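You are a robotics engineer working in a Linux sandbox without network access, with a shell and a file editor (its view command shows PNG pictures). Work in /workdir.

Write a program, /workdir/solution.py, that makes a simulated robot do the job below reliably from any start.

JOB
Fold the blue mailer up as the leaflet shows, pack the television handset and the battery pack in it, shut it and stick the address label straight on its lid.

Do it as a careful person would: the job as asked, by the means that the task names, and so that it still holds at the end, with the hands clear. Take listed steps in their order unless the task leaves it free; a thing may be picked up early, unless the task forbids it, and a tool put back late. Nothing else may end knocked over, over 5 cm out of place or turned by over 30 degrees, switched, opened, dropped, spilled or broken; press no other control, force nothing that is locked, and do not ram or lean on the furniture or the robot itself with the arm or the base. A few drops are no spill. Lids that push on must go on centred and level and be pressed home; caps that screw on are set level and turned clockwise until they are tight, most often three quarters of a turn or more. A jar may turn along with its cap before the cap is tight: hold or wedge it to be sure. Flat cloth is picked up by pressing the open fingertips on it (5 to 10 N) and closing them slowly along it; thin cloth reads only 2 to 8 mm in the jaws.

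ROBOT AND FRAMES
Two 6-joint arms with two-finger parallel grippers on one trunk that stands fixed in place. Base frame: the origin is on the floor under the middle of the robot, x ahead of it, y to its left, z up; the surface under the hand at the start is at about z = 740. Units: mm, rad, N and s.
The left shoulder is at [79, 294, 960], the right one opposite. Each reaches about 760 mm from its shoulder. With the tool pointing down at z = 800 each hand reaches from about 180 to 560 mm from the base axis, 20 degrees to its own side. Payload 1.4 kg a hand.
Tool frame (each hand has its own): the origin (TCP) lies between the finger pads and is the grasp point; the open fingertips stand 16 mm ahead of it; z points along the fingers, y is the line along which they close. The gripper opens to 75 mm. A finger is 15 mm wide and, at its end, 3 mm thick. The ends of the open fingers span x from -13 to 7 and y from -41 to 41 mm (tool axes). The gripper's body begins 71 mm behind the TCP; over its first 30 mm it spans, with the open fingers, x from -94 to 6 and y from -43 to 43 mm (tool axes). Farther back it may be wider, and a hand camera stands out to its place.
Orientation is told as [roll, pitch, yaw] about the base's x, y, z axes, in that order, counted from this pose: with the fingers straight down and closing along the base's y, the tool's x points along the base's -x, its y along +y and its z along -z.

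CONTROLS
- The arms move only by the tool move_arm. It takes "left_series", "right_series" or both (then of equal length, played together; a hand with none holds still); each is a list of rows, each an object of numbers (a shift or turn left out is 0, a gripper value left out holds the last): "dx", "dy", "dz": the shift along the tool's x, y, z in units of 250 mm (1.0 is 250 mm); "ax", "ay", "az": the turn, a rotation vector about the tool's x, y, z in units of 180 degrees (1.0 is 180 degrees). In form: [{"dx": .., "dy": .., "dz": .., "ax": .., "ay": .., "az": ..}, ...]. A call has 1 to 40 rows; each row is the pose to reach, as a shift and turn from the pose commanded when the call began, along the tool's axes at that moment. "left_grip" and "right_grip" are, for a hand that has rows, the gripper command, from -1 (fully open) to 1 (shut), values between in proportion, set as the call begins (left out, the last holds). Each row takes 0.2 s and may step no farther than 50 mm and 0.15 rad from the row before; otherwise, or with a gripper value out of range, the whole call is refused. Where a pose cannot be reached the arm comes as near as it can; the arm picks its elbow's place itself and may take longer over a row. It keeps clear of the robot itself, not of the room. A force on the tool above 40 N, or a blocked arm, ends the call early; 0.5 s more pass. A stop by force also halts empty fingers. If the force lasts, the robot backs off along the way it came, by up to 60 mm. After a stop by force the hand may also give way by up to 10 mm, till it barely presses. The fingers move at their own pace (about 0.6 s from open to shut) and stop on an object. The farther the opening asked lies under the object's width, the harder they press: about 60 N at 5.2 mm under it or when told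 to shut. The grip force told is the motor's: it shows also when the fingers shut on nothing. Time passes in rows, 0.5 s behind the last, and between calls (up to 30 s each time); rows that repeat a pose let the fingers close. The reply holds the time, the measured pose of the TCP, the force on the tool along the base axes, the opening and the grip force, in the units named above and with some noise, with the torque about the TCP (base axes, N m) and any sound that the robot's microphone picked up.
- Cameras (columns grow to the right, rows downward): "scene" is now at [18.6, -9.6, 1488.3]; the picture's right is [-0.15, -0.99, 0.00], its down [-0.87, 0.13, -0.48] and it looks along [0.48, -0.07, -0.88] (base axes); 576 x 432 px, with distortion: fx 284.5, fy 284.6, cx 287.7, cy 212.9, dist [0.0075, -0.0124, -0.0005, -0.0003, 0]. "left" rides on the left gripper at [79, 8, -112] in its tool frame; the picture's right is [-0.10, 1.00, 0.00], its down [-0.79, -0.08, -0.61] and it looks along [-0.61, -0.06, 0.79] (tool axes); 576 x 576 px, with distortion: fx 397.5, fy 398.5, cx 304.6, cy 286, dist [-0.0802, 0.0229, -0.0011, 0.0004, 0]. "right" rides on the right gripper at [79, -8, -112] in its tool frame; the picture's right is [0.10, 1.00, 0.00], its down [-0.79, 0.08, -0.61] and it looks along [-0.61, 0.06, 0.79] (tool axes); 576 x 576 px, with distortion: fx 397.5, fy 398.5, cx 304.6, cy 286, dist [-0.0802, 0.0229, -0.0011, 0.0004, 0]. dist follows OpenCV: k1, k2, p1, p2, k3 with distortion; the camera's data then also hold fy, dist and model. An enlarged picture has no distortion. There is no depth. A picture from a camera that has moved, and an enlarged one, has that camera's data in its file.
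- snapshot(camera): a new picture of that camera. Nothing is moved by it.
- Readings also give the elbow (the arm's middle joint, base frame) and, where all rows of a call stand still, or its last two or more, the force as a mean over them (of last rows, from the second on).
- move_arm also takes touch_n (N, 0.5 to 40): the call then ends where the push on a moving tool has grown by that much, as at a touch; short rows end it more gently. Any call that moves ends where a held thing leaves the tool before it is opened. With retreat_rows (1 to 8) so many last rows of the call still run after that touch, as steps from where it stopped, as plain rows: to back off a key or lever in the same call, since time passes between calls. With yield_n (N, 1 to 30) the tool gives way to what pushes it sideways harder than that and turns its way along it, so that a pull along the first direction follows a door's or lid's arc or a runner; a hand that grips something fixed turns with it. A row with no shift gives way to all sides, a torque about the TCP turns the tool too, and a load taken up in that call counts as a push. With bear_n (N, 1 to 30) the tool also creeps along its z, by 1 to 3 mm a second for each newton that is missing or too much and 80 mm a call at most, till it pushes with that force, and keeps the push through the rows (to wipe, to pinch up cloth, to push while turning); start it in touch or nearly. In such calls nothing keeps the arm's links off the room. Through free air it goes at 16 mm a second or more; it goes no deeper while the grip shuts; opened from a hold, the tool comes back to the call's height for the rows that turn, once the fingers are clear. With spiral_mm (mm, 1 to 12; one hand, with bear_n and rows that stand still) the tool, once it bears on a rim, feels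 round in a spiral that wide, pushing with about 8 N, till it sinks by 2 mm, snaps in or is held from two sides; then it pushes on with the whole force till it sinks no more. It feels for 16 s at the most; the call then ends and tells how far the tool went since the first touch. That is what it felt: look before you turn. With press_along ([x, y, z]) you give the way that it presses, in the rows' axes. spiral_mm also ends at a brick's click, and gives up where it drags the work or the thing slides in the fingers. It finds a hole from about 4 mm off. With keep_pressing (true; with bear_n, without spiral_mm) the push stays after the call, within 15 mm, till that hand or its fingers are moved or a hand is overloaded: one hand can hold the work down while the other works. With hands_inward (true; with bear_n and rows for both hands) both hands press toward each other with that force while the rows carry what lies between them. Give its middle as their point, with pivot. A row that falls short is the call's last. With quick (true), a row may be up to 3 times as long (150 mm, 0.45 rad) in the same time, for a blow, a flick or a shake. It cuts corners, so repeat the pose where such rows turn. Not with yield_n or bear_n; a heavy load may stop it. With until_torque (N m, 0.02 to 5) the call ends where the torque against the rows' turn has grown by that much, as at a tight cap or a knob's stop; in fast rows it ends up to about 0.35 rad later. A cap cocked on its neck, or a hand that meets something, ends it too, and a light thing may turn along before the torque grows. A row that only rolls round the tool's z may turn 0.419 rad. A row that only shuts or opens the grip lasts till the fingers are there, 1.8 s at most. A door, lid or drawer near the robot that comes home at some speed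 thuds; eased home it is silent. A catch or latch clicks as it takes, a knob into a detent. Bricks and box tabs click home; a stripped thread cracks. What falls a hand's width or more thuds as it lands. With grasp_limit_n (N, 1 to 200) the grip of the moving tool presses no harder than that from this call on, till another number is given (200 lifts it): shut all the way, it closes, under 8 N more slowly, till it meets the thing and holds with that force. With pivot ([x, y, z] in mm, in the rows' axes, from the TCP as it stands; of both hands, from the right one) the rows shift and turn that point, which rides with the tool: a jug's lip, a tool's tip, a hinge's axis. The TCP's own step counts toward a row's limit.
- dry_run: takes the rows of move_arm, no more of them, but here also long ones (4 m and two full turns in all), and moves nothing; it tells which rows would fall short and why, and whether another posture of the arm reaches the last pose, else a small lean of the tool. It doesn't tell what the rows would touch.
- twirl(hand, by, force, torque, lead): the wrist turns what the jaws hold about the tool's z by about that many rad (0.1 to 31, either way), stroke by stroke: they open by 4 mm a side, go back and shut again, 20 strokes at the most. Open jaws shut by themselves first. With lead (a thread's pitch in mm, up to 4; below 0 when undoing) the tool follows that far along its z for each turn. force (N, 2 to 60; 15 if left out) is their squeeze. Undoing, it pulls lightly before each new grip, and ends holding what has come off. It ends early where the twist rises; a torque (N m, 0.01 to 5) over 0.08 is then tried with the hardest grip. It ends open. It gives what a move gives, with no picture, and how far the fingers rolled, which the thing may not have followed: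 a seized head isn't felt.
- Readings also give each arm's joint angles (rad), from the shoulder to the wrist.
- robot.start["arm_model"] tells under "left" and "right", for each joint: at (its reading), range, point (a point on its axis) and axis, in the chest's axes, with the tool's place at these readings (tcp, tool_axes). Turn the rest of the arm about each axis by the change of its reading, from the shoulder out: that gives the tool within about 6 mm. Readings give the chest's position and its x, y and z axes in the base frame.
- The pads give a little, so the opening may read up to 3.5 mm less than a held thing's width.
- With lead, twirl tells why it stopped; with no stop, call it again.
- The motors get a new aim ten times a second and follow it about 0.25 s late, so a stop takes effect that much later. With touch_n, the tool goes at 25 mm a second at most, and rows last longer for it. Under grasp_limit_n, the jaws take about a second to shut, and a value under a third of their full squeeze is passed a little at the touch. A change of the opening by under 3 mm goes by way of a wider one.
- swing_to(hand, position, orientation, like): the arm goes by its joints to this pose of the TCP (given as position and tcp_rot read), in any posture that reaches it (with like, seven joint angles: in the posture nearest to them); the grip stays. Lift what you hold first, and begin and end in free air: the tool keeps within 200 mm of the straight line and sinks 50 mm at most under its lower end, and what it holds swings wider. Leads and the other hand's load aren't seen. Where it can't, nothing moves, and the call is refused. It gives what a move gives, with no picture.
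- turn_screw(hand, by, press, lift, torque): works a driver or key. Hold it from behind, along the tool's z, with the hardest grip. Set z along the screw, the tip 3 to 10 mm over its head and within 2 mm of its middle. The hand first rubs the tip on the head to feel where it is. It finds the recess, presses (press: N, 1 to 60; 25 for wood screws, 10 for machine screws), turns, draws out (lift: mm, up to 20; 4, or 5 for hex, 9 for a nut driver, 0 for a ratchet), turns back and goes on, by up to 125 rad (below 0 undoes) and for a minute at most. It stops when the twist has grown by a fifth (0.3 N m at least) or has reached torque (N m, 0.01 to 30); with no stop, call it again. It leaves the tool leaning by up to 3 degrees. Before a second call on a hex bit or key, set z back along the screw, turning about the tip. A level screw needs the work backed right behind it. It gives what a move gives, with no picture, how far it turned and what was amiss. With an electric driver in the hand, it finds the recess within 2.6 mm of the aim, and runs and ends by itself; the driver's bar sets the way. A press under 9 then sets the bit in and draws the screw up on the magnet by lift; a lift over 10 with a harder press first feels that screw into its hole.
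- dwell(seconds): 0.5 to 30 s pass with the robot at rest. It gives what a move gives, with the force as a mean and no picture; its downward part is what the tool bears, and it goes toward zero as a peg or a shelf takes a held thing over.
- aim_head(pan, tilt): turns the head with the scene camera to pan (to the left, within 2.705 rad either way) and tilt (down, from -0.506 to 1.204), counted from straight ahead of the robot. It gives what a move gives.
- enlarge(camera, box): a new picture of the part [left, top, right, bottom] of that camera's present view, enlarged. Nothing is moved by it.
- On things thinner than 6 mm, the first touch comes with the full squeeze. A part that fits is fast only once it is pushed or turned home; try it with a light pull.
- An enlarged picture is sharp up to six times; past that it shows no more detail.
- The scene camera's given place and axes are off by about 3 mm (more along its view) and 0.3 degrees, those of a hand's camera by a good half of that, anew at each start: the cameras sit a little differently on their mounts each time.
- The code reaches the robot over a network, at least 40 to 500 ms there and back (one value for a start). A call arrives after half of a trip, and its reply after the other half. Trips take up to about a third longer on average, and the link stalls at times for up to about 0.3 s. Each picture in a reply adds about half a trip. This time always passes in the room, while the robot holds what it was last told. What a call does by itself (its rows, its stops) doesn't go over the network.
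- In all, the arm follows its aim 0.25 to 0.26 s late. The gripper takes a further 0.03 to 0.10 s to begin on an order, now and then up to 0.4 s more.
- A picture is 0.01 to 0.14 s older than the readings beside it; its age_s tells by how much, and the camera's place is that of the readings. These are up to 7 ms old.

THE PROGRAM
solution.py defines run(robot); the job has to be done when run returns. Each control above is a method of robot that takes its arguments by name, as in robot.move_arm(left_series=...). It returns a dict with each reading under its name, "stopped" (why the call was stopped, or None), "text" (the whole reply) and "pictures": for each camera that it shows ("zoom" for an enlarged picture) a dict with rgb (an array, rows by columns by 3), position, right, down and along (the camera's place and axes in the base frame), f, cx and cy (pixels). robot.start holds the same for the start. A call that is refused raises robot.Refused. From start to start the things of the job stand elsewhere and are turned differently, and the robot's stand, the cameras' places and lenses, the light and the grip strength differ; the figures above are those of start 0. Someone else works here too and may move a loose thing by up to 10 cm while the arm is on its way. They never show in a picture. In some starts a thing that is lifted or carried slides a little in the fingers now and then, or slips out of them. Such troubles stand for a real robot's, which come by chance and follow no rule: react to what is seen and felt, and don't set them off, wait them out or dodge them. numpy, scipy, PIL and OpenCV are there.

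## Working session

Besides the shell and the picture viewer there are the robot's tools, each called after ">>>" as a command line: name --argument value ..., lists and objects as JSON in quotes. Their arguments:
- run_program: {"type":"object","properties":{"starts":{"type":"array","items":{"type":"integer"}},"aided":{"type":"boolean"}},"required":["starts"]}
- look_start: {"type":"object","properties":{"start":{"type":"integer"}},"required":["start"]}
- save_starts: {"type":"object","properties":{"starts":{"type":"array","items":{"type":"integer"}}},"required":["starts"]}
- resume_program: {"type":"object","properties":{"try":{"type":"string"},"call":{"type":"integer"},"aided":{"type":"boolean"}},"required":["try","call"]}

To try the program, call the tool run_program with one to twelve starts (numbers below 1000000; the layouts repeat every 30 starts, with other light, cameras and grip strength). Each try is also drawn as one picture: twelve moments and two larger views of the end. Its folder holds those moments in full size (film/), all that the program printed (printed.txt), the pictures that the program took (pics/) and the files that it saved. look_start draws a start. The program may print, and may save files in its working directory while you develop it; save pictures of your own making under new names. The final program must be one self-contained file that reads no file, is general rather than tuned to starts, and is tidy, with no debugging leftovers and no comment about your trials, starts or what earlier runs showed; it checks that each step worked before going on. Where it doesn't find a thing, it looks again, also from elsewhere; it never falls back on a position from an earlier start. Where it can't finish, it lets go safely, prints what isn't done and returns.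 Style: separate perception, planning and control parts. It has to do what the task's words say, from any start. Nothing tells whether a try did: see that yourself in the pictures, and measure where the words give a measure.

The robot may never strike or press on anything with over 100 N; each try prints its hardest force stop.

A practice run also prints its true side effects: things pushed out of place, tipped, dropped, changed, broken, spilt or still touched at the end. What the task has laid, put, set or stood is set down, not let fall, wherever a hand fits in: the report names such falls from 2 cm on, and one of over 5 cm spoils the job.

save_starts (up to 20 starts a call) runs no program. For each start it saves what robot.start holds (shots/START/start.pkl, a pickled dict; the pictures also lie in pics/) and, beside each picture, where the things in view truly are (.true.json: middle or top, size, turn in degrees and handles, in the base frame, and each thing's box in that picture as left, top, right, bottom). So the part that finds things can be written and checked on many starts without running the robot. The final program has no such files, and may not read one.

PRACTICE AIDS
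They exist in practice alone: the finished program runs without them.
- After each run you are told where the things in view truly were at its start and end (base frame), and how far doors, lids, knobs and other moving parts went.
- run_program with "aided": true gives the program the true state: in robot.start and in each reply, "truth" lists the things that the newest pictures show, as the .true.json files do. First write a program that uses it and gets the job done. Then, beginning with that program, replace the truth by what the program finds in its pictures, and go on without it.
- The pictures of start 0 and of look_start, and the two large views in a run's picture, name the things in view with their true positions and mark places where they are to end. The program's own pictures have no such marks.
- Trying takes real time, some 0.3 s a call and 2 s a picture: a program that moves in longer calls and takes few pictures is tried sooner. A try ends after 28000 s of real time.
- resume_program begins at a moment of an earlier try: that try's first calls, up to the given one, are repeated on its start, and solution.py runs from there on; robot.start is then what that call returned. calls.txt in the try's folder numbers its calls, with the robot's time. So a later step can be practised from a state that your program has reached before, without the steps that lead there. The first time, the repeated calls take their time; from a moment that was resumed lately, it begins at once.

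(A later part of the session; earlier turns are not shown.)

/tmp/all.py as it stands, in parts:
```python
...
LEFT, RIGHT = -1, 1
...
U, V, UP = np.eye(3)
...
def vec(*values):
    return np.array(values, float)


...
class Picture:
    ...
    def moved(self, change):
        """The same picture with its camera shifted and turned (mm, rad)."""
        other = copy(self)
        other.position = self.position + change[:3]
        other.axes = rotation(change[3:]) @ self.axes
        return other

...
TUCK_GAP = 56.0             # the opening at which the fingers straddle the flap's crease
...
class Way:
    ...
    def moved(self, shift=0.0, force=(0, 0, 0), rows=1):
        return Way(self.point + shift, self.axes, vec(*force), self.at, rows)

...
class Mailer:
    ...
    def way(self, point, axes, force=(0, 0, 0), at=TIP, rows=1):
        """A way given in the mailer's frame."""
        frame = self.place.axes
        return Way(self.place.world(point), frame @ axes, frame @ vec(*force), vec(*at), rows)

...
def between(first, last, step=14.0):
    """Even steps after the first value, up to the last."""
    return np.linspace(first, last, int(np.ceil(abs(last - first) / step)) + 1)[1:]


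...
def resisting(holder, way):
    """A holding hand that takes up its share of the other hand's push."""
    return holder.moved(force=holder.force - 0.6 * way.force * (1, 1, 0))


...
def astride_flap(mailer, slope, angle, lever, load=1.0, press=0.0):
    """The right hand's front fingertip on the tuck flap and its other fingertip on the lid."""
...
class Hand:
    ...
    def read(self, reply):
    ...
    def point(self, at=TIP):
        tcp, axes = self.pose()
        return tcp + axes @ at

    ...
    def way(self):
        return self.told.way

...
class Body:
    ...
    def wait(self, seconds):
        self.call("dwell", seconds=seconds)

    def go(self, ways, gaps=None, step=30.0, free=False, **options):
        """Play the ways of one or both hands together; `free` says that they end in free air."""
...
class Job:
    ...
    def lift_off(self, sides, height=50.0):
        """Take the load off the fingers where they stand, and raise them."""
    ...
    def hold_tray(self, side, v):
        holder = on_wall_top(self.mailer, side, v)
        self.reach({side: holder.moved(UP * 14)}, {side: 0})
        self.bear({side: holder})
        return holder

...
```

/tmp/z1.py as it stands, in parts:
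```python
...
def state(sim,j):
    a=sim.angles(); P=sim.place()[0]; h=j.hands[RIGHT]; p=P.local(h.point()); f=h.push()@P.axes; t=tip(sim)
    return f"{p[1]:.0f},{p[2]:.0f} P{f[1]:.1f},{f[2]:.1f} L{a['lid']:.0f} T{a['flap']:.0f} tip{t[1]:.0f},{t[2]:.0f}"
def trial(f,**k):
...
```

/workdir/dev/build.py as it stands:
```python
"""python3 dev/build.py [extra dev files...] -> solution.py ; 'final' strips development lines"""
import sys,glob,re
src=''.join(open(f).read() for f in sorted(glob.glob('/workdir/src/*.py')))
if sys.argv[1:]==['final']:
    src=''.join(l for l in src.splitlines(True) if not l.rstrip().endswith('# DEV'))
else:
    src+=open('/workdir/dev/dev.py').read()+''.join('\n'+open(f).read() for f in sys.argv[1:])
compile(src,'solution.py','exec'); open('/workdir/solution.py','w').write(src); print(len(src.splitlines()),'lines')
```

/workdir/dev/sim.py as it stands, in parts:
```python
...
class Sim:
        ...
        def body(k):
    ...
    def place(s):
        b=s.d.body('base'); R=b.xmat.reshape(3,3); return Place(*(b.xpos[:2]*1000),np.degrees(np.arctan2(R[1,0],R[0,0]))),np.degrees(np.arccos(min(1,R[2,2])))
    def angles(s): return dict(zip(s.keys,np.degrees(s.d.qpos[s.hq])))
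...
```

```bash
cd /workdir; cat src/f_walls.py; cat /tmp/z2.py; cat dev/r15.py; cat /tmp/y1.py
```

```text
    # ---- sliding the blank ----

    def slide(self, path, points, splay=14.0):
        """Press both hands on the card and take it through the places of a path."""
        tracks = {}
        for side, point in points.items():
            spots = [place.world(point) for place in path]
            drags = [10 * TABLE_FRICTION * step / max(np.linalg.norm(step), 15)
                     for step in np.diff(spots, axis=0)]
            tracks[side] = [Way(spot, dragging(side, spot, splay), drag - 10 * UP)
                            for spot, drag in zip(spots, [np.zeros(3)] + drags)]
        self.reach({side: track[0].moved(UP * 14) for side, track in tracks.items()},
                   dict.fromkeys(SIDES, 0))
        self.bear({side: track[0] for side, track in tracks.items()}, 10)
        self.go({side: [replace(track[0], force=track[1].force)] + track[1:] for side, track in tracks.items()},
                step=15)
        for _ in range(4):
            lags = {side: (track[-1].point - self.hands[side].point()) * (1, 1, 0)
                    for side, track in tracks.items()}
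            span = unit(tracks[RIGHT][-1].point - tracks[LEFT][-1].point)
            stretch = (lags[RIGHT] - lags[LEFT]) @ span * span / 2
            lags = {side: lag - side * stretch for side, lag in lags.items()}
            if max(map(np.linalg.norm, lags.values())) < 5:
                break
            self.go({side: [self.hands[side].way.moved(lag, self.hands[side].way.force, 2)]
                     for side, lag in lags.items()})
        self.lift_off(SIDES)

    def square_up(self, goal):
        """Slide and turn the flat blank to the place where it is folded."""
        for _ in range(14):
            self.find_blank()
            place = self.mailer.place
            if place.distance(goal) < 12 and abs(wrap(place.yaw - goal.yaw)) < 4:
                return
            path = route(place, goal, *hindrances(self.eyes.scene()))
            beyond = [abs(p.yaw - place.yaw) > 52 for p in path] + [True]
            path = path[:beyond.index(True)]
            self.slide(path, drag_points(path))
        raise Setback("the blank does not follow the hands")

    # ---- the back wall ----

    def open_wing(self):
        holder = self.mailer.way((-70, 170, CARD), tool(-V, 22, unit(V + U)))
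        self.pry(RIGHT, ("wing", RIGHT), (138.5, 177), turn(V, -4) @ tool(-V, 6, V), holder, 54)
        self.go({RIGHT: [self.hands[RIGHT].way.moved(self.mailer.place.axes @ vec(34, 0, -15))]}, step=12)
        self.mailer.angles["wing", RIGHT] = rest_after(54)
        self.lift_off(SIDES)

    def grip_wing(self, holder):
        """Hold the base down with the left hand and take the right wing in the other."""
        mailer, gap = self.mailer, 42
        grip = on_wing(mailer, mailer.angles["back"], mailer.angles["lid"], 0)
        if mailer.angles["back"] < 15:
            lower = TIP - vec(0, gap / 2 + 3, 0)
            ways = [replace(grip, point=mailer.place.world(point), at=lower)
                    for point in ((160, 155, 45), (156, 178, 12), (152, 178, 3), (118, 178, 3))]
        else:
            ways = [grip.moved(-back * grip.axes @ UP) for back in (48, 0)]
        self.reach({LEFT: holder.moved(UP * 14), RIGHT: ways[0]}, {RIGHT: gap, LEFT: 0})
        self.bear({LEFT: holder}, 15)
        self.go({RIGHT: ways[1:]}, step=10)
        self.go({RIGHT: [grip.moved(rows=5)]}, {RIGHT: 0})

    def release_wing(self, wall, lid):
        """Let the creases spring back to about the given angles, and draw the fingers off."""
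        free = on_wing(self.mailer, wall, lid, 0)
        self.go({RIGHT: [free]}, step=15)
        self.go({}, {RIGHT: 30})
        self.go({RIGHT: [free.moved(-50 * free.axes @ UP)]})
        self.lift_off(SIDES)

    def raise_lid(self):
        """Fold the back wall far enough for the lid to stay off the table."""
        mailer = self.mailer
        self.grip_wing(mailer.way((15, -22, CARD), tool(-U, 14, heading(30))))
        self.go({RIGHT: [on_wing(mailer, wall, min(80 - wall, 0))
                        for wall in between(mailer.angles["back"], 96)]}, step=15)
        self.body.wait(3)
        self.go({RIGHT: [on_wing(mailer, 75, 0, 0.5)]}, step=15)
        self.release_wing(49, -2)

    def fold_back_wall(self):
        """Take the wall over by the lid's wing; the lid stays upright and so bends back."""
        mailer = self.mailer
        rest, lid = mailer.angles["back"], mailer.angles["lid"]
        self.grip_wing(mailer.way((15, -32, CARD), tool(-U, 22, heading(50))))
        self.go({LEFT: [self.hands[LEFT].way.moved(force=mailer.place.axes @ V * 3 - UP * 16)],
                 RIGHT: [on_wing(mailer, wall, np.interp(wall, (80, WALL_STOP), (lid, -62)))
                        for wall in between(rest, WALL_STOP + 7)]}, step=15)
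        self.crease(RIGHT)
        self.go({RIGHT: [on_wing(mailer, 112, -48, 0.4)]}, step=15)
        self.release_wing(86, -33)

    def shift_to(self, goal):
        """Slide the blank, whose side walls still lie flat, a short way."""
        place = self.mailer.place
        goal = replace(goal, yaw=place.yaw + wrap(goal.yaw - place.yaw))
        self.slide([place, goal], {side: vec(128 * side, -12, CARD) for side in SIDES})
        self.mailer.place = goal

    # ---- the front wall and the ears ----

    def prop_front_wall(self):
        """Tip the blank up by its lid and let its front edge down on the left fingers."""
        mailer = self.mailer
        prop = mailer.way((FRONT_EDGE[0] + 9, FRONT_EDGE[1] + 10, 2), at_front_wall(0))
        self.reach({RIGHT: tipping(mailer, -10), LEFT: prop.moved(mailer.place.axes @ vec(0, -26, 12))},
                   dict.fromkeys(SIDES, 0))
        self.go({RIGHT: [tipping(mailer, angle) for angle in between(-10, 25, 4)]})
        DEV.get("hook", lambda *_: 0)("tipped")  # DEV
        self.go({LEFT: [prop.moved(UP * 5, rows=5), prop.moved(force=-3 * UP, rows=4)]})
        self.go({RIGHT: [tipping(mailer, angle) for angle in between(25, -8, 5)]})
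        DEV.get("hook", lambda *_: 0)("let down")  # DEV
        mailer.place = replace(mailer.place, x=mailer.place.x + 4)

    def fold_front_wall(self):
        mailer, ahead = self.mailer, self.mailer.place.axes @ V
        first = max(mailer.angles["front"], 16)
        flat = mailer.angles["front"] < 12
        if flat:
            self.prop_front_wall()
        else:
            self.reach({LEFT: behind_front_wall(mailer, first, 0).moved(-14 * ahead)}, {LEFT: 0})
        holder = mailer.way((10, 8, CARD), tool(heading(-14), 27, -U), -18 * UP)
        self.reach({RIGHT: holder.moved(UP * 30)}, {RIGHT: 0})
        left = self.hands[LEFT].way
        self.go({RIGHT: [holder.moved(UP * 14), holder.moved(UP * 4, -UP * 2, 5), replace(holder, rows=8)],
                 LEFT: [left, left, left.moved(force=flat * (4 * ahead - 3 * UP))]})
        DEV.get("hook", lambda *_: 0)("propped")  # DEV
        ways = [behind_front_wall(mailer, angle) for angle in (first, *between(first, WALL_STOP, 6))]
        ways[0].rows = 6
        self.go({LEFT: ways, RIGHT: [resisting(holder, way) for way in ways]}, step=15)
        DEV.get("hook", lambda *_: 0)("over")  # DEV
        self.crease(LEFT)
        self.go({LEFT: [behind_front_wall(mailer, *way) for way in ((112, 0.4), (80, 0), (60, 0))]},
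                step=15)
        self.lift_off(SIDES, 70)

    def hold_for_ears(self, side):
        """Hold the far side wall down, and make the other hand ready for the ears of its side."""
        mailer = self.mailer
        holder = mailer.way((-140 * side, -12, CARD), tool(-side * U - 0.4 * V, 22, side * U))
        self.reach({-side: holder.moved(UP * 14), side: watching(mailer.place, side)}, dict.fromkeys(SIDES, 0))
        self.bear({-side: holder}, 14)

    def nudge_back_ear(self, side):
        """Push a back ear out from under the wing."""
        mailer = self.mailer
        rest, outward = mailer.angles["back ear", side], mailer.place.axes @ U * side
        start = behind_ear(mailer, side, rest, 0, 13)
        self.hold_for_ears(side)
        self.reach({side: start.moved(40 * outward)})
        self.go({side: [start] + [behind_ear(mailer, side, a) for a in between(rest, 92)]}, step=12)
        self.go({side: [self.hands[side].way.moved(force=self.hands[side].way.force, rows=4),
                        behind_ear(mailer, side, 60, 0), behind_ear(mailer, side, 40, 0).moved(35 * outward)]})
        self.lift_off(SIDES, 70)

    def fold_ears(self, side, walls):
        self.hold_for_ears(side)
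        for wall in walls:
            self.twist_ear(side, wall)
        self.lift_off([-side], 70)

    def twist_ear(self, side, wall):
        """Take an ear in the fingers and turn it far enough for it to rest square to its wall."""
        mailer, rest = self.mailer, self.mailer.angles[wall + " ear", side]
        first = max(rest, 14)
        grip = on_ear(mailer, wall, side, first)
        astride = replace(grip, point=on_ear(mailer, wall, side, rest).point)
        self.reach({side: astride.moved(-48 * astride.axes @ UP)}, {side: 34})
        self.go({side: [astride]}, step=15)
        self.go({side: [grip.moved(rows=5)]}, {side: 0}, grasp_limit_n=25)
        self.go({side: [on_ear(mailer, wall, side, angle) for angle in between(first, 150)]})
        self.body.wait(10)
        self.go({side: [on_ear(mailer, wall, side, angle) for angle in between(150, 90)]})
        self.go({}, {side: 18}, grasp_limit_n=200)
        self.lift_off([side], 55)

    # ---- the side walls ----

    def raise_side_wall(self, side):
        """Pry a side wall up, push it upright and crease its top."""
        mailer, holder = self.mailer, holding(self.mailer, -side)
        inner, edge, upright = ("inner", side), vec(side * 224.5, 0), at_side_wall(side, 4, -4)
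        u, _, w = np.abs(folded(mailer.angles, inner, (*edge, 0)))
        if w < 13:
            self.pry(side, inner, edge, upright, holder, 54)
        else:
            first = rolling(mailer, side, WEDGE)[0].moved()
            if u > 185:
                first = mailer.way((side * (u + 12), 0, np.clip(w - 12, 4, 50)), upright)
            self.reach({side: first, -side: holder.moved(UP * 14)}, dict.fromkeys(SIDES, 0))
            self.bear({-side: holder})
        self.push_side_wall(side, rolling(mailer, side, WEDGE), holder)
        if u > 185 and self.hands[side].push() @ mailer.place.axes @ U * side > -0.8:
            raise Setback("a side wall slipped off the finger")
        self.push_side_wall(side, rolling(mailer, side, LIFT), holder)
        self.iron_ridge(side, holder)

    def push_side_wall(self, side, ways, holder, gap=0):
        DEV["chunk"] = DEV.get("roll chunk", 40)  # DEV
        self.body.insist({side: ways, -side: [resisting(holder, way) for way in ways]}, {side: gap}, step=10)

    def iron_ridge(self, side, holder):
        """Press the narrow strip at the top of a raised side wall flat."""
        mailer = self.mailer
        for ways in (((3.5, 4),), ((4.5, 12), (5.5, 21, 6)), ((5.5, 21, 8, 60), (5.5, 21, 12, 60))):
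            self.push_side_wall(side, [ironing(mailer, side, *way) for way in ways], holder)
        eased = ironing(mailer, side, 2, 2, 5)
        self.go({side: [eased, eased.moved(mailer.place.axes @ vec(75 * side, 0, 22))], -side: [holder]}, step=20)
        self.lift_off([-side], 80)

    def press_side_wall(self, side):
        """Press on the ridge of a side wall whose tabs stand in their slots, till they click."""
        mailer, holder = self.mailer, holding(self.mailer, -side)
        self.reach({side: ironing(mailer, side, 0, 0, 1, 76).moved(14 * UP), -side: holder.moved(UP * 14)},
                   dict.fromkeys(SIDES, 0))
        self.bear({-side: holder})
        for ways in (((0, 0), (0.5, 4, 4)), ((1, 14, 6),), ((2, 22, 8),)):
            if self.body.clicks < TABS:
                self.push_side_wall(side, [ironing(mailer, side, *way, lean=76) for way in ways], holder)
        self.lift_off(SIDES, 40)

    def lock_side_wall(self, side):
        """Tuck a creased side wall's inner panel in and stroke it down till its tabs click."""
        mailer, holder = self.mailer, holding(self.mailer, -side)
        first = rolling(mailer, side, STRADDLE)[0].moved(mailer.place.axes @ vec(16 * side, 0, 14))
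        self.reach({side: first, -side: holder.moved(UP * 14)}, {side: STRADDLE[0], -side: 0})
        self.bear({-side: holder})
        for stroke in (STRADDLE, *TUCK):
            self.push_side_wall(side, rolling(mailer, side, stroke), holder, stroke[0])
        self.lock_tabs(side)
        self.lift_off([side], 100)
        self.lift_off([-side], 80)

    def lock_tabs(self, side):
        """Pinch the wall together, then stroke it downward till both of its tabs have clicked."""
        mailer, move = self.mailer, self.body.insist
        for grip, push in PINCHES:
            move({side: [pinching(mailer, side, 28, 0, 3)]}, {side: 11.5})
            move({side: [pinching(mailer, side, 27, min(push, 4), 6)]}, {side: 0}, grasp_limit_n=grip)
            rolled = self.hands[side].gap > 2.5 * CARD
            if rolled and push > 0 and self.body.clicks < TABS:
                move({side: [pinching(mailer, side, height, push) for height in (22, 16, 12)]})
                move({side: [pinching(mailer, side, 14, 0, 3)]})
            move({}, {side: 17}, grasp_limit_n=200)
            move({side: [pinching(mailer, side, 28, 0, 2)]})
            if self.body.clicks >= TABS or not rolled:
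                break
__name__='x'
exec(open('/tmp/z1.py').read())
def make(load1,stage2,top=110,stage3=((166, 92, 18, 0, 3), (172, 85, 7, 0, 4)),last=(180,80,0)):
  def tuck_flap(self):
        mailer, rest = self.mailer, self.mailer.angles["flap"]
        first = astride_flap(mailer, 140, rest, 36, 0).moved(mailer.place.axes @ vec(0, 8, 18))
        self.go({RIGHT: [first.moved(mailer.place.axes @ vec(70, 0, 30)), first.moved(UP * 28)]},
                {RIGHT: TUCK_GAP}, step=45, free=True)
        holder = self.hold_tray(LEFT, -12)
        ways = [first] + [astride_flap(mailer, 140, angle, np.interp(angle, (60, 100), (36, 43)), np.interp(angle,(80,110),(0.8,load1)), 0.5)
                          for angle in (rest, *between(rest, top, 10))]
        self.go({RIGHT: ways, LEFT: [resisting(holder, way) for way in ways]}, step=8)
        DEV.get("hook", lambda *_: 0)("pushed")  # DEV
        self.go({RIGHT: [astride_flap(mailer, *way) for way in stage2]}, step=4)
        DEV.get("hook", lambda *_: 0)("tucked")  # DEV
        self.go({RIGHT: [astride_flap(mailer, *way) for way in stage3]}, step=4)
        self.lift_off([LEFT], 45)
        self.go({RIGHT: [astride_flap(mailer, *last, 0, 12).moved(force=-12 * UP, rows=8)]})
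        self.body.wait(1)
        self.lift_off([RIGHT])
  return tuck_flap
VAR={'a':make(1.25,((147,112,42,1.3,1),(154,110,37,1.2,1.5),(160,105,28,0.7,2))),
     'b':make(1.1,((147,118,42,1.1,1),(154,116,37,1.0,1.5),(160,108,28,0.6,2)),118),
     'c':make(1.4,((147,114,40,1.4,1),(154,114,34,1.2,1.5),(160,108,26,0.7,2)),114)}
S3=((165,72,17,0,2.5),(172,25,12,0,4)); LA=(180,-30,13)
VAR|={'d':make(1.1,((147,118,42,1.1,1),(154,116,37,1.0,1.5),(160,108,28,0.6,2)),118,S3,LA),
 'e':make(1.05,((147,116,42,1.05,1),(154,114,36,0.9,1.5),(160,104,27,0.4,2)),116,S3,LA),
 'f':make(1.05,((147,116,42,1.05,1),(154,114,36,0.9,1.5),(160,104,27,0.4,2)),116),
 'g':make(1.1,((147,118,40,1.1,1),(154,118,33,1.0,1.5),(161,112,24,0.6,2)),118,((165,72,15,0,2.5),(172,25,12,0,4)),LA)}
for n in sys.argv[1:]:
    print(n)
    for k in ({},{'kf':1.3,'kl':.85,'L':49},{'kf':1.3,'kl':.85,'L':49,'off':(0,-5,4)},{'kf':1.3,'kl':.85,'L':49,'off':(0,-5,-4)},{'kf':.8,'off':(0,5,-4)},{'kf':.8,'off':(0,5,4),'limit':170},{'mu':1.0,'L':40},{'mu':.5,'L':54,'T':66,'kf':1.2}): trial(VAR[n],**k)
QUIET=('scene','hand','park','checkpoint','bear','withdraw','calibrate','reach','lift_off','locate','take','grip_tray','release_tray','let_go','lay_aside','twist_ear','fold_wing','fold_flap','grip_wing','release_wing','wait','crease','hold_for')
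def after(j,step):
    if 'pack' in step.name or 'label' in step.name: things(j)
    if 'slide' not in step.name: checkpoint(j,str(DEV['n']+1))
    if time.time()-DEV['t0']>DEV.get('cap',4800): raise TimeoutError('cap')
def held(j,picture,grasp,seen):
    save_look(j,[picture],'held',grasp=tuple(grasp),mailer=dict(vars(j.mailer.place))); log('   held',grasp,seen,DEV['truth'].get('address label'))
_prepare=Job.prepare
def prepare(j):
    DEV['job']=j; _prepare(j); set_bias(j); checkpoint(j,'flat')
Job.prepare=prepare
def begin(): DEV.update(quiet=QUIET,after=after,held=held,t0=time.time()); log(time.ctime())
def rest(j):
    for c in(j.next_fold,j.next_packing,j.next_shutting,j.next_labelling): j.work_through(c)
    j.park()
_run=run
@guarded
def run(robot):
    begin(); _run(robot)
import re,sys,glob
for f in sorted(glob.glob(sys.argv[1])):
    on=False; cur={}; out=[]; last=''
    for l in list(open(f))+['---']:
        if l.startswith('##'): last=l
        if l.startswith('---'):
            if out: print(f[5:16],' | '.join(out)); out=[]
            on='--- tuck' in l
            if on: out=[' '.join(re.findall(r'err\[.*?\]',last))]
            continue
        if l.startswith('['):
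            for a,b in re.findall(r' ([LTBF])=(-?\d+)',l): cur[a]=b
            h=re.search(r'\|r\[\s*(-?\d+)\s+(-?\d+)\s+(-?\d+)\] P\[\s*(\S+)\s+(\S+)\s+(\S+)\s*\]',l)
            if on and h and 'tuck_flap' in l and len(out)<5: out.append((f"{h[2]},{h[3]} P{h[5]},{h[6]} " if len(out)>1 else '')+f"B{cur.get('B')} L{cur.get('L')} T{cur.get('T')}")
```

```bash
cd /workdir; python3 /tmp/y1.py 'runs/08[56]_start*/log.txt'; cat /tmp/z1.py; cat /tmp/y3.py; cat dev/dev.py dev/aided.py
```

```text
085_start30  | B83 L46 TNone | -20,91 P2.1,-0.3 B83 L56 T99 | -23,82 P1.5,-4.6 B83 L63 T99 | -29,71 P-0.1,-4.2 B83 L79 T96
085_start33  | B83 L47 TNone | -17,91 P2.2,-1. B83 L54 T100 | -19,78 P0.8,-3. B83 L65 T104 | -24,72 P-0.7,-5.2 B83 L78 T97
085_start34  | B91 L46 TNone | -18,93 P2.3,-0.7 B91 L54 T100 | -21,79 P0.8,-3.4 B91 L64 T101 | -27,68 P-0.9,-3.4 B91 L81 T95
085_start35  | B83 L44 T62 | -19,92 P2.4,-1.3 B83 L57 T97 | -21,79 P1.3,-3.5 B83 L66 T99 | -27,68 P-0.8,-3.6 B83 L83 T94
085_start37  | B83 L47 TNone | -18,92 P2.4,-0.2 B83 L55 T98 | -21,80 P1.,-3.4 B83 L64 T99 | -26,68 P-0.5,-2.9 B83 L82 T94
085_start39  | B91 L45 T60 | -18,92 P2.9,-0.9 B91 L58 T98 | -21,78 P1.4,-3.7 B91 L67 T100 | -27,69 P-0.3,-4.1 B91 L83 T95
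085_start40  | B83 L47 TNone | -17,94 P3.3,-1.8 B83 L54 T100 | -22,79 P2.,-3.7 B83 L63 T100 | -26,72 P0.1,-6. B83 L76 T98
085_start41  | B83 L47 TNone | -17,92 P2.1,-1.7 B83 L54 T97 | -20,80 P1.3,-3.9 B83 L62 T99 | -23,72 P-0.7,-4.8 B83 L73 T98
085_start43  | B91 L44 TNone | -19,93 P2.4,-1.1 B91 L56 T99 | -22,78 P1.3,-3.8 B91 L67 T99 | -27,73 P-0.3,-5.5 B91 L78 T97
085_start44  | B83 L44 TNone | -19,93 P2.6,-1.3 B83 L55 T98 | -22,82 P1.6,-4.7 B83 L63 T99 | -27,74 P-0.3,-6.2 B83 L77 T97
085_start47  | B91 L45 TNone | -17,93 P2.3,-1.4 B91 L54 T99 | -21,79 P1.5,-3.9 B91 L64 T100 | -22,81 P-0.9,-8.2 B91 L65 T99
086_start31  | B84 L46 TNone | -17,93 P2.4,-1.3 B84 L55 T98 | -20,81 P1.3,-4. B84 L64 T100 | -27,68 P-0.5,-3.7 B84 L84 T94
086_start32  | B91 L43 TNone | -18,92 P2.6,-1. B91 L55 T100 | -22,81 P1.5,-4.4 B91 L63 T99 | -29,67 P-0.2,-3.2 B91 L85 T93
086_start36  | B91 L39 TNone | -19,92 P2.3,-1.2 B91 L54 T102 | -22,80 P1.3,-4. B91 L63 T102 | -28,73 P-0.4,-5.7 B91 L75 T98
086_start38  | B84 L48 T62 | -19,93 P2.6,-2.2 B84 L54 T99 | -23,79 P1.,-3.3 B84 L64 T99 | -27,72 P-0.2,-5. B84 L77 T97
086_start39  | B91 L43 TNone | -19,93 P2.3,-1. B91 L55 T98 | -21,81 P1.6,-4.7 B91 L64 T100 | -28,67 P-0.4,-3.2 B91 L84 T94
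086_start42  | B91 L48 TNone | -19,94 P3.8,-2.2 B91 L55 T95 | -21,85 P2.7,-6.1 B91 L60 T97 | -20,87 P0.1,-11.2 B91 L60 T97
086_start42  | B90 L48 T64 | -20,94 P2.8,-1.6 B90 L57 T91 | -20,78 P0.8,-2.5 B90 L68 T97 | -26,72 P-0.3,-5.6 B90 L79 T95
086_start44  | B91 L45 TNone | -19,92 P2.4,-1.1 B91 L56 T98 | -19,79 P0.6,-3. B91 L64 T105 | -24,75 P-0.9,-6. B91 L74 T98
086_start45  | B91 L49 T60 | -19,93 P2.8,-2.4 B91 L54 T93 | -21,84 P1.7,-6. B91 L60 T96 | -21,86 P-0.3,-11.2 B91 L60 T96
086_start45  | B91 L53 T50
086_start45  | B91 L49 T50
086_start45  | B91 L46 T50
086_start45  | B91 L44 T50
086_start46  | B91 L48 TNone | -18,92 P2.6,-0.8 B91 L58 T95 | -21,86 P2.,-6.3 B91 L60 T96 | -19,87 P-0.4,-10.9 B91 L60 T96
086_start46  | B90 L48 T65 | -19,94 P2.6,-1.7 B90 L59 T92 | -22,86 P2.2,-6.2 B90 L62 T93 | -28,73 P0.1,-5.9 B90 L81 T58
086_start46 
086_start46 
086_start46 
086_start48  | B91 L44 TNone | -18,92 P2.3,-1.1 B91 L56 T100 | -22,81 P1.4,-4.4 B91 L65 T99 | -27,74 P-0.3,-6. B91 L77 T97
086_start49  | B91 L46 T62 | -17,93 P2.7,-1.2 B91 L56 T98 | -21,79 P1.5,-3.1 B91 L66 T99 | -27,66 P-0.2,-3. B91 L85 T93
exec(open('/workdir/dev/h.py').read())
import sys
os.chdir('/tmp'); log=lambda *a:0
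def setup(L=46,T=61,kf=1.0,kl=1.0,mu=0.7,off=(0,0,0),limit=110):
    sim=Sim(SHUT_PLACE,mu=(mu,.5,.4)); j=Job(sim); j.park(gaps={1:0,-1:0})
    A={'front':83.5,'back':90.5,'lid':L,'flap':T,**{(k,s):a for s in SIDES for k,a in(('front ear',89.5),('back ear',89.5),('outer',89.6),('top',86),('inner',94),('wing',92))}}
    sim.set_angles(A); m=sim.m
    for k in sim.keys:
        i=sim.keys.index(k)
        if k[0] in('outer','top','inner') or k=='back': m.jnt_range[sim.hj[i]]=np.radians([A[k]-.5,A[k]+.5])
        if k=='front': m.jnt_range[sim.hj[i]]=np.radians([83,92])
        if k[0]=='wing': m.jnt_range[sim.hj[i],1]=3
    m.jnt_range[sim.hj[sim.keys.index('flap')],1]=np.radians(limit)
    sim.hl[sim.keys.index('flap')]*=kf; sim.hl[sim.keys.index('lid')]*=kl
    m.body_mass[m.body('base').id]+=.15
    sim.run(.5,None); j.look(); j.withdraw(); j.look()
    p=j.mailer.place; j.mailer.place=Place(*p.world(vec(*off[:2],0))[:2],p.yaw)
    if off[2]:
        w0=j.mailer.way; j.mailer.way=lambda pt,*a,**k: w0(np.add(pt,UP*off[2]),*a,**k)
    return sim,j
def tip(sim):
    return folded(sim.angles(),'flap',(0,273.3,0))
def state(sim,j):
    a=sim.angles(); P=sim.place()[0]; h=j.hands[RIGHT]; p=P.local(h.point()); f=h.push()@P.axes; t=tip(sim)
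    return f"{p[1]:.0f},{p[2]:.0f} P{f[1]:.1f},{f[2]:.1f} L{a['lid']:.0f} T{a['flap']:.0f} tip{t[1]:.0f},{t[2]:.0f}"
def trial(f,**k):
    sim,j=setup(**k); o=[]; DEV['hook']=lambda n:o.append(state(sim,j))
    cross=[]; run=sim.run
    def run2(T,path):
        sim.rec=True; run(T,path)
    sim.run=run2
    try: f(j)
    except Setback as e: o.append(str(e))
    for _,_,q in sim.frames:
        t=folded(dict(zip(sim.keys,np.degrees(q[sim.hq]))),'flap',(0,273.3,0))
        if t[2]<63: cross.append(t[1]); break
    j.body.wait(1); a=sim.angles(); P=sim.place()[0]
    print(k,' | '.join(o[:2]),f"|| cross {cross and round(cross[0],1)} end L{a['lid']:.0f} T{a['flap']:.0f} moved {P.distance(SHUT_PLACE):.0f}",flush=True); return sim,j
if __name__=='__main__':
    for k in ({},{'kf':1.2},{'kf':1.2,'kl':.85,'L':49},{'mu':1.0},{'kf':.85},{'off':(0,-4,0)},{'off':(0,0,4)},{'off':(0,0,-4)}): trial(Job.tuck_flap,**k)
exec(open('/workdir/dev/ld.py').read())
os.chdir('/tmp')
import re
for run in sorted(glob.glob('/workdir/runs/08[56]_start*')):
    L=open(run+'/log.txt').read()
    m=re.search(r'--- stick the label on \(call (\d+)\)',L)
    if not m: continue
    cks=sorted(int(re.search(r'ck_(\d+)',f)[1]) for f in glob.glob(run+'/ck_[0-9]*.pkl')); n=max(c for c in cks if c<=int(m[1]))
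    x,DEV['n'],DEV['truth']=pickle.load(open(f'{run}/ck_{n}.pkl','rb')); j=dec(x,{})
    if LABEL not in j.things: print(run[-11:],'no label'); continue
    g,p=j.choose_label_grasp(j.things[LABEL])
    tail=L[m.end():]; e=re.search(r'near \(array\((.*?)\), array\((.*?)\)\)',tail)
    fr=j.frames; 
    print(run[-11:],tuple(g),p.yaw,e and e[2],'slack',[round(j.hands[RIGHT].slack(w)) for w in on_label(j.things[LABEL],g)],re.findall(r'take_label.*?P(\[.*?\])',tail)[:2],'STOP' if 'passed its limit' in tail[:900] else '')
    h=j.hands[RIGHT]; q=h.arm.home; st=Way(*h.arm.pose(q),at=np.zeros(3)); w=on_label(j.things[LABEL],g)[3]
    for sh in(.3,.6,1): s=st.toward(w,sh); q,e=h.arm.solve(s.tcp,s.axes,q)
    J=h.arm.jacobian(q,TIP).copy(); J[3:]*=200
    print('        q',np.degrees(q).round(),'sv',np.linalg.svd(J)[1][-1].round(),'label',vec(*vars(j.things[LABEL]).values()).round())
print(np.degrees(h.arm.low),np.degrees(h.arm.high))


# ---- development helpers (never part of the final file) ----
import os, pickle, time
np.set_printoptions(precision=1, suppress=True, linewidth=200)
TRUTHNAME = {'front': 'front wall', 'back': 'back wall', 'lid': 'lid', 'flap': 'tuck flap'}
SHORT = {'front': 'F', 'back': 'B', 'lid': 'L', 'flap': 'T'}
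for s_, w_ in ((1, 'right'), (-1, 'left')):
    for k_, t_, a_ in (('front ear', 'front ear', 'fe'), ('back ear', 'back ear', 'be'), ('wing', 'lid wing', 'w'), ('outer', 'outer wall', 'o'), ('top', 'wall top', 't'), ('inner', 'inner wall', 'i')):
        TRUTHNAME[k_, s_] = w_ + ' ' + t_; SHORT[k_, s_] = w_[0].upper() + a_
DEV = {'n': 0, 'truth': {}, 'file': None, 'place': None, 'tag': '', 'echo': False}
def log(*a):
    line = ' '.join(str(x) for x in a)
    if DEV['echo']: print(line); return
    if DEV['file'] is None: DEV['file'] = open('log.txt', 'w')
    DEV['file'].write(line + '\n'); DEV['file'].flush()
def take_truth(reply):
    for t in reply.get('truth') or []: DEV['truth'][t['name']] = dict(t, n=DEV['n'])
def true_angles():
    return {k: DEV['truth'].get('blue mailer ' + n, {'now': 0.0})['now'] for k, n in TRUTHNAME.items()}
def true_place(name='blue mailer'):
    t = DEV['truth'][name]; return Place(t['centre'][0], t['centre'][1], t['yaw'])
def angle_text(A): return ' '.join(f'{SHORT[k]}={a:.0f}' + '?' * (DEV['truth'].get('blue mailer ' + TRUTHNAME[k], {}).get('n', 0) < DEV['n'] - DEV.get('age', 0)) for k, a in A.items() if abs(a) > 1.5)
def truth_text():
    if 'blue mailer' not in DEV['truth']: return ''
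    p = true_place(); return f"box({p.x:.0f},{p.y:.0f},{p.yaw:.0f},t{DEV['truth']['blue mailer'].get('tilt')}) " + angle_text(true_angles())
def trace(body, name, reply):
    import sys
    DEV['n'] += 1; take_truth(reply)
    f = sys._getframe(2); names = []
    while f and len(names) < 2:
        if f.f_code.co_name not in ('go', 'call', 'wait', '<lambda>', '<listcomp>', '<dictcomp>', 'move'): names.append(f.f_code.co_name)
        f = f.f_back
    o = f"[{DEV['n']}] {'<'.join(names)}"
    if 'left_position' in reply:
        P = DEV['place'] or Place(0, 0, 0); o += f" t={reply['t']:.0f}"
        for h in body.hands.values():
            if np.linalg.norm(h.read_tcp - getattr(h, 'logged', 0)) > 1.5 or abs(h.gap - getattr(h, 'lgap', 0)) > 1.5:
                o += f" |{h.name[0]}{P.local(h.point()).round().astype(int)} P{(h.push() @ P.axes).round(1)} g{h.gap:.0f}"+(f" plan{P.local(h.way.point+h.way.axes@(TIP-h.way.at)).round().astype(int)}{(h.way.force@P.axes).round().astype(int)}" if DEV.get('plan') else ''); h.logged = h.read_tcp; h.lgap = h.gap
        for line in reply['text'].split('\n'):
            if line and not line.startswith(('t:', 'left_', 'right_', 'chest', 'head', 'left joints', 'right joints', 'stops so far')): o += '\n      > ' + line[:200]
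    quiet = DEV.get('quiet') and any(q in names[0] for q in DEV['quiet']) and '>' not in o
    if reply.get('truth') and not quiet:
        now = truth_text().split(); o += ' ' + ' '.join(x for x in now if x not in DEV.get('last', ()) and x[-1] != '?'); DEV['last'] = [x.rstrip('?') for x in now]
    if type(body.robot).__name__ == 'Sim': o += '   ' + body.robot.contacts()
    if not quiet: log(o.rstrip())
def guarded(f):
    def run(robot):
        import traceback
        t0 = time.time(); take_truth(robot.start)
        try: f(robot)
        except Exception as e: log(traceback.format_exc()); print('EXC', repr(e)[:150])
        log('real time', round(time.time() - t0))
    return run
def enc(x, memo):
    t = type(x)
    if t.__name__ in ('Thing',): return ('@thing', x.name)
    if isinstance(x, tuple) and hasattr(x, '_fields'): return ('@nt', t.__name__, [enc(v, memo) for v in x])
    if t is set: return ('@set', [enc(v, memo) for v in x])
    if t in (list, tuple): return t(enc(v, memo) for v in x)
    if t is dict: return ('@dict', [(enc(k, memo), enc(v, memo)) for k, v in x.items()])
    if globals().get(t.__name__) is t and hasattr(x, '__dict__'):
        if id(x) in memo: return ('@ref', id(x))
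        memo[id(x)] = 1
        return ('@obj', t.__name__, id(x), {k: enc(v, memo) for k, v in vars(x).items() if k not in ('robot', 'go') and not (t.__name__ == 'Picture' and k in ('rgb', 'blue', 'green', 'light', 'raw'))})
    return x
def dec(x, memo):
    if type(x) is tuple and x and isinstance(x[0], str):
        if x[0] == '@thing': return [t for t in (HANDSET, BATTERY, LABEL, FEEDER) if t.name == x[1]][0]
        if x[0] == '@nt': return globals()[x[1]](*[dec(v, memo) for v in x[2]])
        if x[0] == '@dict': return {dec(k, memo): dec(v, memo) for k, v in x[1]}
        if x[0] == '@set': return {dec(v, memo) for v in x[1]}
        if x[0] == '@ref': return memo[x[1]]
        if x[0] == '@obj' and x[1] == 'Counter': return Counter()
        if x[0] == '@obj':
            o = memo[x[2]] = object.__new__(globals()[x[1]]); o.__dict__.update({k: dec(v, memo) for k, v in x[3].items()}); return o
    if type(x) in (list, tuple): return type(x)(dec(v, memo) for v in x)
    return x
def checkpoint(job, name):
    if type(job.body.robot).__name__ == 'Sim': return
    job.body.wait(0.5)
    pickle.dump((enc(job, {}), DEV['n'], DEV['truth']), open(f'ck_{name}.pkl', 'wb')); log(f"=== checkpoint {name} at call {DEV['n']}"); print('ck', name, DEV['n'])
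def restore(robot, run, name):
    import glob
    x, DEV['n'], DEV['truth'] = pickle.load(open(glob.glob(f'/workdir/runs/{run}*/ck_{name}.pkl')[0], 'rb'))
    job = dec(x, {}); [setattr(h,'lead',np.zeros(6)) for h in job.hands.values()]; job.body.robot = robot; job.body.clicks = 0; DEV['job'] = job; job.go = job.body.go; DEV['place'] = job.mailer.place; take_truth(robot.start)
    for h in job.hands.values():
        before = h.read_tcp; h.read(robot.start); log('restored', h.name, h.read_tcp - before)
    return job
BALLS=np.array([[93, 1, -121, 8], [89, 0, -35, 6], [-20, -16, -60, 17], [24, -106, -93, -6], [-44, -3, -216, 43], [-152, -44, -94, -6], [-114, 85, -103, -10], [-148, -5, -29, -31], [-118, -8, -197, 25], [-118, 0, -165, 32], [-80, -30, -28, 2], [18, 6, -155, 19], [-56, -27, -180, 14], [-173, -79, -72, -14], [-96, 16, -75, 8], [-32, 5, -176, 31], [-54, -4, -30, 10], [-88, -47, -76, 4]],float); BLINK=[5, 5, 5, 5, 5, 5, 5, 5, 4, 4, 5, 2, 4, 2, 5, 5, 5, 5]
def link_frames(arm,q):
    total,shift,out=np.eye(3),np.zeros(3),[]
    for point,axis,angle in zip(arm.points,arm.axes,q-arm.home):
        step=rotation(axis*angle); shift=shift+total@(point-step@point); total=total@step
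        M=np.eye(4); M[:3,:3]=total; M[:3,3]=shift; out.append(M)
    return np.array(out)
def balls(arm,q,cache={}):
    key=arm.points[0,1]>0
    if key not in cache:
        T=np.eye(4); T[:3,3],T[:3,:3]=arm.pose(np.zeros(6)); cache[key]=np.linalg.inv(link_frames(arm,np.zeros(6)))@T
    M=(link_frames(arm,q)@cache[key])[BLINK]; return np.einsum('kij,kj->ki',M[:,:3,:3],BALLS[:,:3])+M[:,:3,3]
def arms_gap(a,b):
    D=np.linalg.norm(a[:,None]-b[None],axis=2)-BALLS[:,3][:,None]-BALLS[:,3][None]; i,j=np.unravel_index(D.argmin(),D.shape)
    return D.min(),f'{BLINK[i]}{BALLS[i,:3].astype(int).tolist()}>{BLINK[j]}{BALLS[j,:3].astype(int).tolist()}'.replace(' ','')
def check_rows(body,rows):
    worst={}; q={s:h.arm.solve(h.told.tcp,h.told.axes,h.told.goal)[0] for s,h in body.hands.items()}
    for i in range(0,len(next(iter(rows.values())))):
        for s in rows:
            r=rows[s][i]; h=body.hands[s]; q[s]=h.arm.solve(r.tcp,r.axes,q[s])[0]
            for k,x in((h.name+' trunk',trunk_gap(r.tcp,r.axes)+8),(h.name+' joint',np.degrees(np.minimum(q[s]-h.arm.low,h.arm.high-q[s]).min())*4)):
                if x<worst.get(k,(8,))[0]: worst[k]=(round(x),i)
        x,w=arms_gap(*(balls(body.hands[s].arm,q[s]) for s in(LEFT,RIGHT)))
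        if x<worst.get('arms',(8,))[0]: worst['arms']=(round(x),i,w)
    if worst: log('   NEAR',worst)
from copy import deepcopy
def biased(j,name='blue mailer'):
    t=true_place(name); b=getattr(j,'frames',None)
    if not b: return t
    T,E=Place(*b[:3]),Place(*b[3:]); return Place(*E.world(T.local(t.origin))[:2],t.yaw+E.yaw-T.yaw)
def save_look(j,pictures,kind,**more):
    P=[dict(png=cv2.imencode('.png',p.raw['rgb'])[1],data={k:v for k,v in p.raw.items() if k!='rgb'},position=p.position,axes=p.axes) for p in pictures]
    pickle.dump(dict(pictures=P,truth=deepcopy(DEV['truth']),n=DEV['n'],bias=None,frames=getattr(j,'frames',None),hands={s:(h.pose(),h.gap) for s,h in j.hands.items()},**more),open(f"{kind}_{DEV['n']:04d}.pkl",'wb'))
_init=Picture.__init__
def _pinit(self,data): _init(self,data); self.raw=data
Picture.__init__=_pinit
_look=Job.look
def aided_look(self, expected={}):
    if type(self.body.robot).__name__ == 'Sim':
        self.body.call('snapshot', camera='scene'); self.mailer = Mailer(true_place(), true_angles()); DEV['place'] = self.mailer.place; return
    DEV['n0']=DEV['n']; return _look(self,expected)
Job.look = aided_look
def fresh_truth(): return {k:a for k,a in true_angles().items() if DEV['truth'].get('blue mailer '+TRUTHNAME[k],{}).get('n',-1)>DEV['n0']}
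def seen(j,pictures,expected,place,angles,agreement):
    m=j.mailer; save_look(j,pictures,'look',prior=(dict(vars(m.place)),dict(m.angles)),expected=expected,holder=j.holder,n0=DEV['n0'],got=(dict(vars(place)),angles))
    o=f"## ({place.x:.0f},{place.y:.0f},{place.yaw:.0f}) {agreement:.2f}"; T={}
    if 'blue mailer' in DEV['truth']:
        t=biased(j); e=vec(place.x-t.x,place.y-t.y,wrap(place.yaw-t.yaw)); T=fresh_truth(); tilt=DEV['truth']['blue mailer'].get('tilt')
        if np.abs(e*(1,1,1.5)).max()>2.5: o+=f' err{e}'
        if tilt: o+=f' tilt{tilt}'
    A=true_angles(); P=dict(zip(CREASES,pack_angles(A)))
    for k,a in zip(CREASES,pack_angles(angles)):
        off=k in T and abs(a-P[k])>6
        if off or abs(a-dict(zip(CREASES,pack_angles(m.angles)))[k])>3 or k in expected: o+=f' {SHORT[k]}={a:.0f}'+(f'!{P[k]:.0f}' if off else '')+(f"(t{A['top',k[1]]:.0f})" if k[0]=='inner' and k in T and a>20 else '')
    log(o)
def mend(j):
    m=j.mailer; DEV['place']=m.place
    if 'blue mailer' not in DEV['truth']: return
    t=biased(j); T=fresh_truth(); A=true_angles()
    if t.distance(m.place)>12 or abs(wrap(t.yaw-m.place.yaw))>6: log('!!! wrong place')
    for k,a,b in zip(CREASES,pack_angles(m.angles),pack_angles(A)):
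        if k in T and abs(a-b)>20:
            log('!!! wrong',SHORT[k])
DEV['seen']=seen; DEV['mend']=mend
_find=find_thing
def find_thing(picture,thing,near=None):
    got=_find(picture,thing,near); j=DEV['job']; t=biased(j,thing.name) if thing.name in DEV['truth'] else None
    if t and thing is LABEL: t.yaw-=90
    save_look(j,[picture],'thing',thing=thing.name,near=near and vars(near))
    log('   found',thing.name,'near' if near else '',got and (vec(got.x,got.y,got.yaw),t and vec(got.x-t.x,got.y-t.y,wrap(got.yaw-t.yaw,180))))
    return got
def set_bias(j):
    if 'blue mailer' not in DEV['truth']: return
    t=true_place(); p=j.mailer.place; j.frames=(t.x,t.y,t.yaw,p.x,p.y,t.yaw+wrap(p.yaw-t.yaw)); log('bias',vec(*j.frames[3:])-j.frames[:3])
def things(j):
    for n in('television handset','battery pack','address label'):
        t=DEV['truth'].get(n)
        if t and DEV['n']-t['n']<8 and true_place().distance(true_place(n))<130: log('   ',n,true_place().local(vec(*t['centre'])).round(),round(wrap(t['yaw']-true_place().yaw)),t.get('tilt'))
```

```bash
cd /workdir; cat > /tmp/z3.py <<'EOF'
__name__='x'
exec(open('/tmp/z1.py').read())
def make(TH):
  def tuck_flap(self):
        mailer, rest, hand = self.mailer, max(self.mailer.angles["flap"], 60), self.hands[RIGHT]
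        first = astride_flap(mailer, 140, rest, 36, 0).moved(mailer.place.axes @ vec(0, 8, 18))
        self.go({RIGHT: [first.moved(mailer.place.axes @ vec(70, 0, 30)), first.moved(UP * 28)]},
                {RIGHT: TUCK_GAP}, step=45, free=True)
        holder = self.hold_tray(LEFT, -12)
        ways = [first] + [astride_flap(mailer, 140, angle, np.interp(angle, (60, 100), (36, 43)), np.interp(angle,(80,110),(0.8,1.1)), 0.5)
                          for angle in (rest, *between(rest, 118, 10))]
        for more in (1,1.3,1.6):
            self.go({RIGHT: ways, LEFT: [resisting(holder, way) for way in ways]}, step=8)
            self.go({RIGHT: [astride_flap(mailer, s,a,l,load*more,p) for s,a,l,load,p in ((147,118,42,1.1,1),(154,116,37,1.0,1.5),(160,108,28,0.6,2))]}, step=4)
            lag=hand.point()[2]-hand.way.point[2]
            print(f'   lag {lag:.1f}',state(self.body.robot,self))
            if lag<TH: break
            ways=[astride_flap(mailer,140,110,40,0.6,0.5),astride_flap(mailer,140,118,43,1.1*(more+.3),0.5)]
        self.go({RIGHT: [astride_flap(mailer, *way) for way in ((166, 92, 18, 0, 3), (172, 85, 7, 0, 4))]}, step=4)
        self.lift_off([LEFT], 45)
        self.go({RIGHT: [astride_flap(mailer, 180,80,0, 0, 12).moved(force=-12 * UP, rows=8)]})
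        self.body.wait(1)
        self.lift_off([RIGHT])
  return tuck_flap
TH=float(sys.argv[1])
for k in ({},{'kf':1.3,'kl':.85,'L':49},{'kf':1.7,'kl':.85,'L':49},{'kf':1.7,'kl':.85,'L':49,'off':(0,-5,4)},{'kf':1.7,'kl':.85,'L':49,'off':(0,-5,-4)},{'kf':2,'off':(0,-5,0)},{'off':(0,0,-4)},{'kl':1.3,'L':40},{'kf':.8,'off':(0,5,-4)}): trial(make(TH),**k)
EOF
python3 dev/build.py dev/aided.py dev/r15.py; (timeout 500 python3 /tmp/z3.py 100 > /tmp/o1.txt 2>&1 &) ; timeout 500 python3 /tmp/z3.py -100 > /tmp/o2.txt 2>&1; cat /tmp/o1.txt; echo; cat /tmp/o2.txt
```

```text
2717 lines
   lag 6.1 -17,81 P1.8,-3.9 L62 T110 tip-47,59
{}  || cross -47.0 end L83 T93 moved 5
   lag 5.7 -20,81 P2.1,-4.1 L64 T105 tip-52,56
{'kf': 1.3, 'kl': 0.85, 'L': 49}  || cross -50.7 end L93 T86 moved 7
   lag 5.6 -24,81 P2.5,-4.3 L66 T97 tip-58,54
{'kf': 1.7, 'kl': 0.85, 'L': 49}  || cross -55.9 end L94 T85 moved 9
   lag 4.5 -25,84 P2.1,-3.3 L64 T95 tip-60,59
{'kf': 1.7, 'kl': 0.85, 'L': 49, 'off': (0, -5, 4)}  || cross -57.9 end L93 T85 moved 2
   lag 7.9 -25,79 P2.5,-4.9 L68 T96 tip-59,51
{'kf': 1.7, 'kl': 0.85, 'L': 49, 'off': (0, -5, -4)}  || cross -59.6 end L93 T86 moved 2
   lag 2.3 -31,77 P3.0,-3.1 L72 T78 tip-73,48
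{'kf': 2, 'off': (0, -5, 0)}  || cross -62.7 end L60 T61 moved 10
   lag 7.4 -17,78 P2.0,-4.5 L65 T110 tip-47,54
{'off': (0, 0, -4)}  || cross -47.0 end L84 T92 moved 6
   lag 7.5 -17,83 P2.0,-4.4 L60 T110 tip-47,62
{'kl': 1.3, 'L': 40}  || cross -47.0 end L58 T63 moved 6
   lag 5.9 -18,77 P2.2,-4.0 L67 T110 tip-46,50
{'kf': 0.8, 'off': (0, 5, -4)}  || cross -47.0 end L73 T96 moved 8

   lag 6.1 -17,81 P1.8,-3.9 L62 T110 tip-47,59
   lag 5.0 -18,80 P1.8,-3.2 L63 T110 tip-47,57
   lag 5.8 -20,81 P1.8,-2.8 L63 T107 tip-50,57
{}  || cross -47.0 end L79 T95 moved 10
   lag 5.7 -20,81 P2.1,-4.1 L64 T105 tip-52,56
   lag 4.1 -21,79 P2.2,-3.2 L66 T104 tip-52,53
   lag 4.5 -24,80 P2.3,-2.8 L67 T100 tip-56,53
{'kf': 1.3, 'kl': 0.85, 'L': 49}  || cross -50.7 end L91 T88 moved 11
   lag 5.6 -24,81 P2.5,-4.3 L66 T97 tip-58,54
   lag 3.2 -31,78 P2.3,-2.9 L71 T84 tip-68,49
   lag 0.6 -35,76 P2.2,-1.0 L74 T73 tip-76,46
{'kf': 1.7, 'kl': 0.85, 'L': 49}  || cross -55.9 end L58 T61 moved 21
   lag 4.5 -25,84 P2.1,-3.3 L64 T95 tip-60,59
   lag 1.5 -32,81 P2.5,-2.2 L69 T82 tip-71,54
   lag 0.5 -36,80 P2.0,-0.8 L72 T73 tip-77,52
{'kf': 1.7, 'kl': 0.85, 'L': 49, 'off': (0, -5, 4)}  || cross -57.9 end L60 T61 moved 16
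   lag 7.9 -25,79 P2.5,-4.9 L68 T96 tip-59,51
   lag 3.8 -25,75 P2.0,-2.5 L72 T96 tip-58,43
   lag 3.1 -25,74 P1.9,-1.4 L74 T95 tip-58,39
{'kf': 1.7, 'kl': 0.85, 'L': 49, 'off': (0, -5, -4)}  || cross -59.6 end L91 T87 moved 9
   lag 2.3 -31,77 P3.0,-3.1 L72 T78 tip-73,48
   lag 0.4 -34,75 P2.4,-1.4 L75 T72 tip-77,45
   lag 2.1 -34,77 P2.1,-1.3 L75 T71 tip-78,46
{'kf': 2, 'off': (0, -5, 0)}  || cross -62.7 end L60 T61 moved 18
   lag 7.4 -17,78 P2.0,-4.5 L65 T110 tip-47,54
   lag 6.4 -18,78 P2.1,-3.9 L66 T110 tip-47,52
   lag 6.5 -19,78 P1.9,-3.2 L66 T109 tip-48,52
{'off': (0, 0, -4)}  || cross -47.0 end L81 T94 moved 13
   lag 7.5 -17,83 P2.0,-4.4 L60 T110 tip-47,62
   lag 7.0 -17,82 P2.2,-4.0 L61 T110 tip-47,61
   lag 7.3 -18,82 P2.0,-3.4 L61 T110 tip-47,61
{'kl': 1.3, 'L': 40}  || cross -47.0 end L59 T65 moved 13
   lag 5.9 -18,77 P2.2,-4.0 L67 T110 tip-46,50
   lag 5.3 -18,76 P1.9,-3.3 L68 T110 tip-46,49
   lag 5.9 -20,77 P1.8,-2.9 L67 T108 tip-48,50
{'kf': 0.8, 'off': (0, 5, -4)}  || cross -47.0 end L67 T96 moved 16
```

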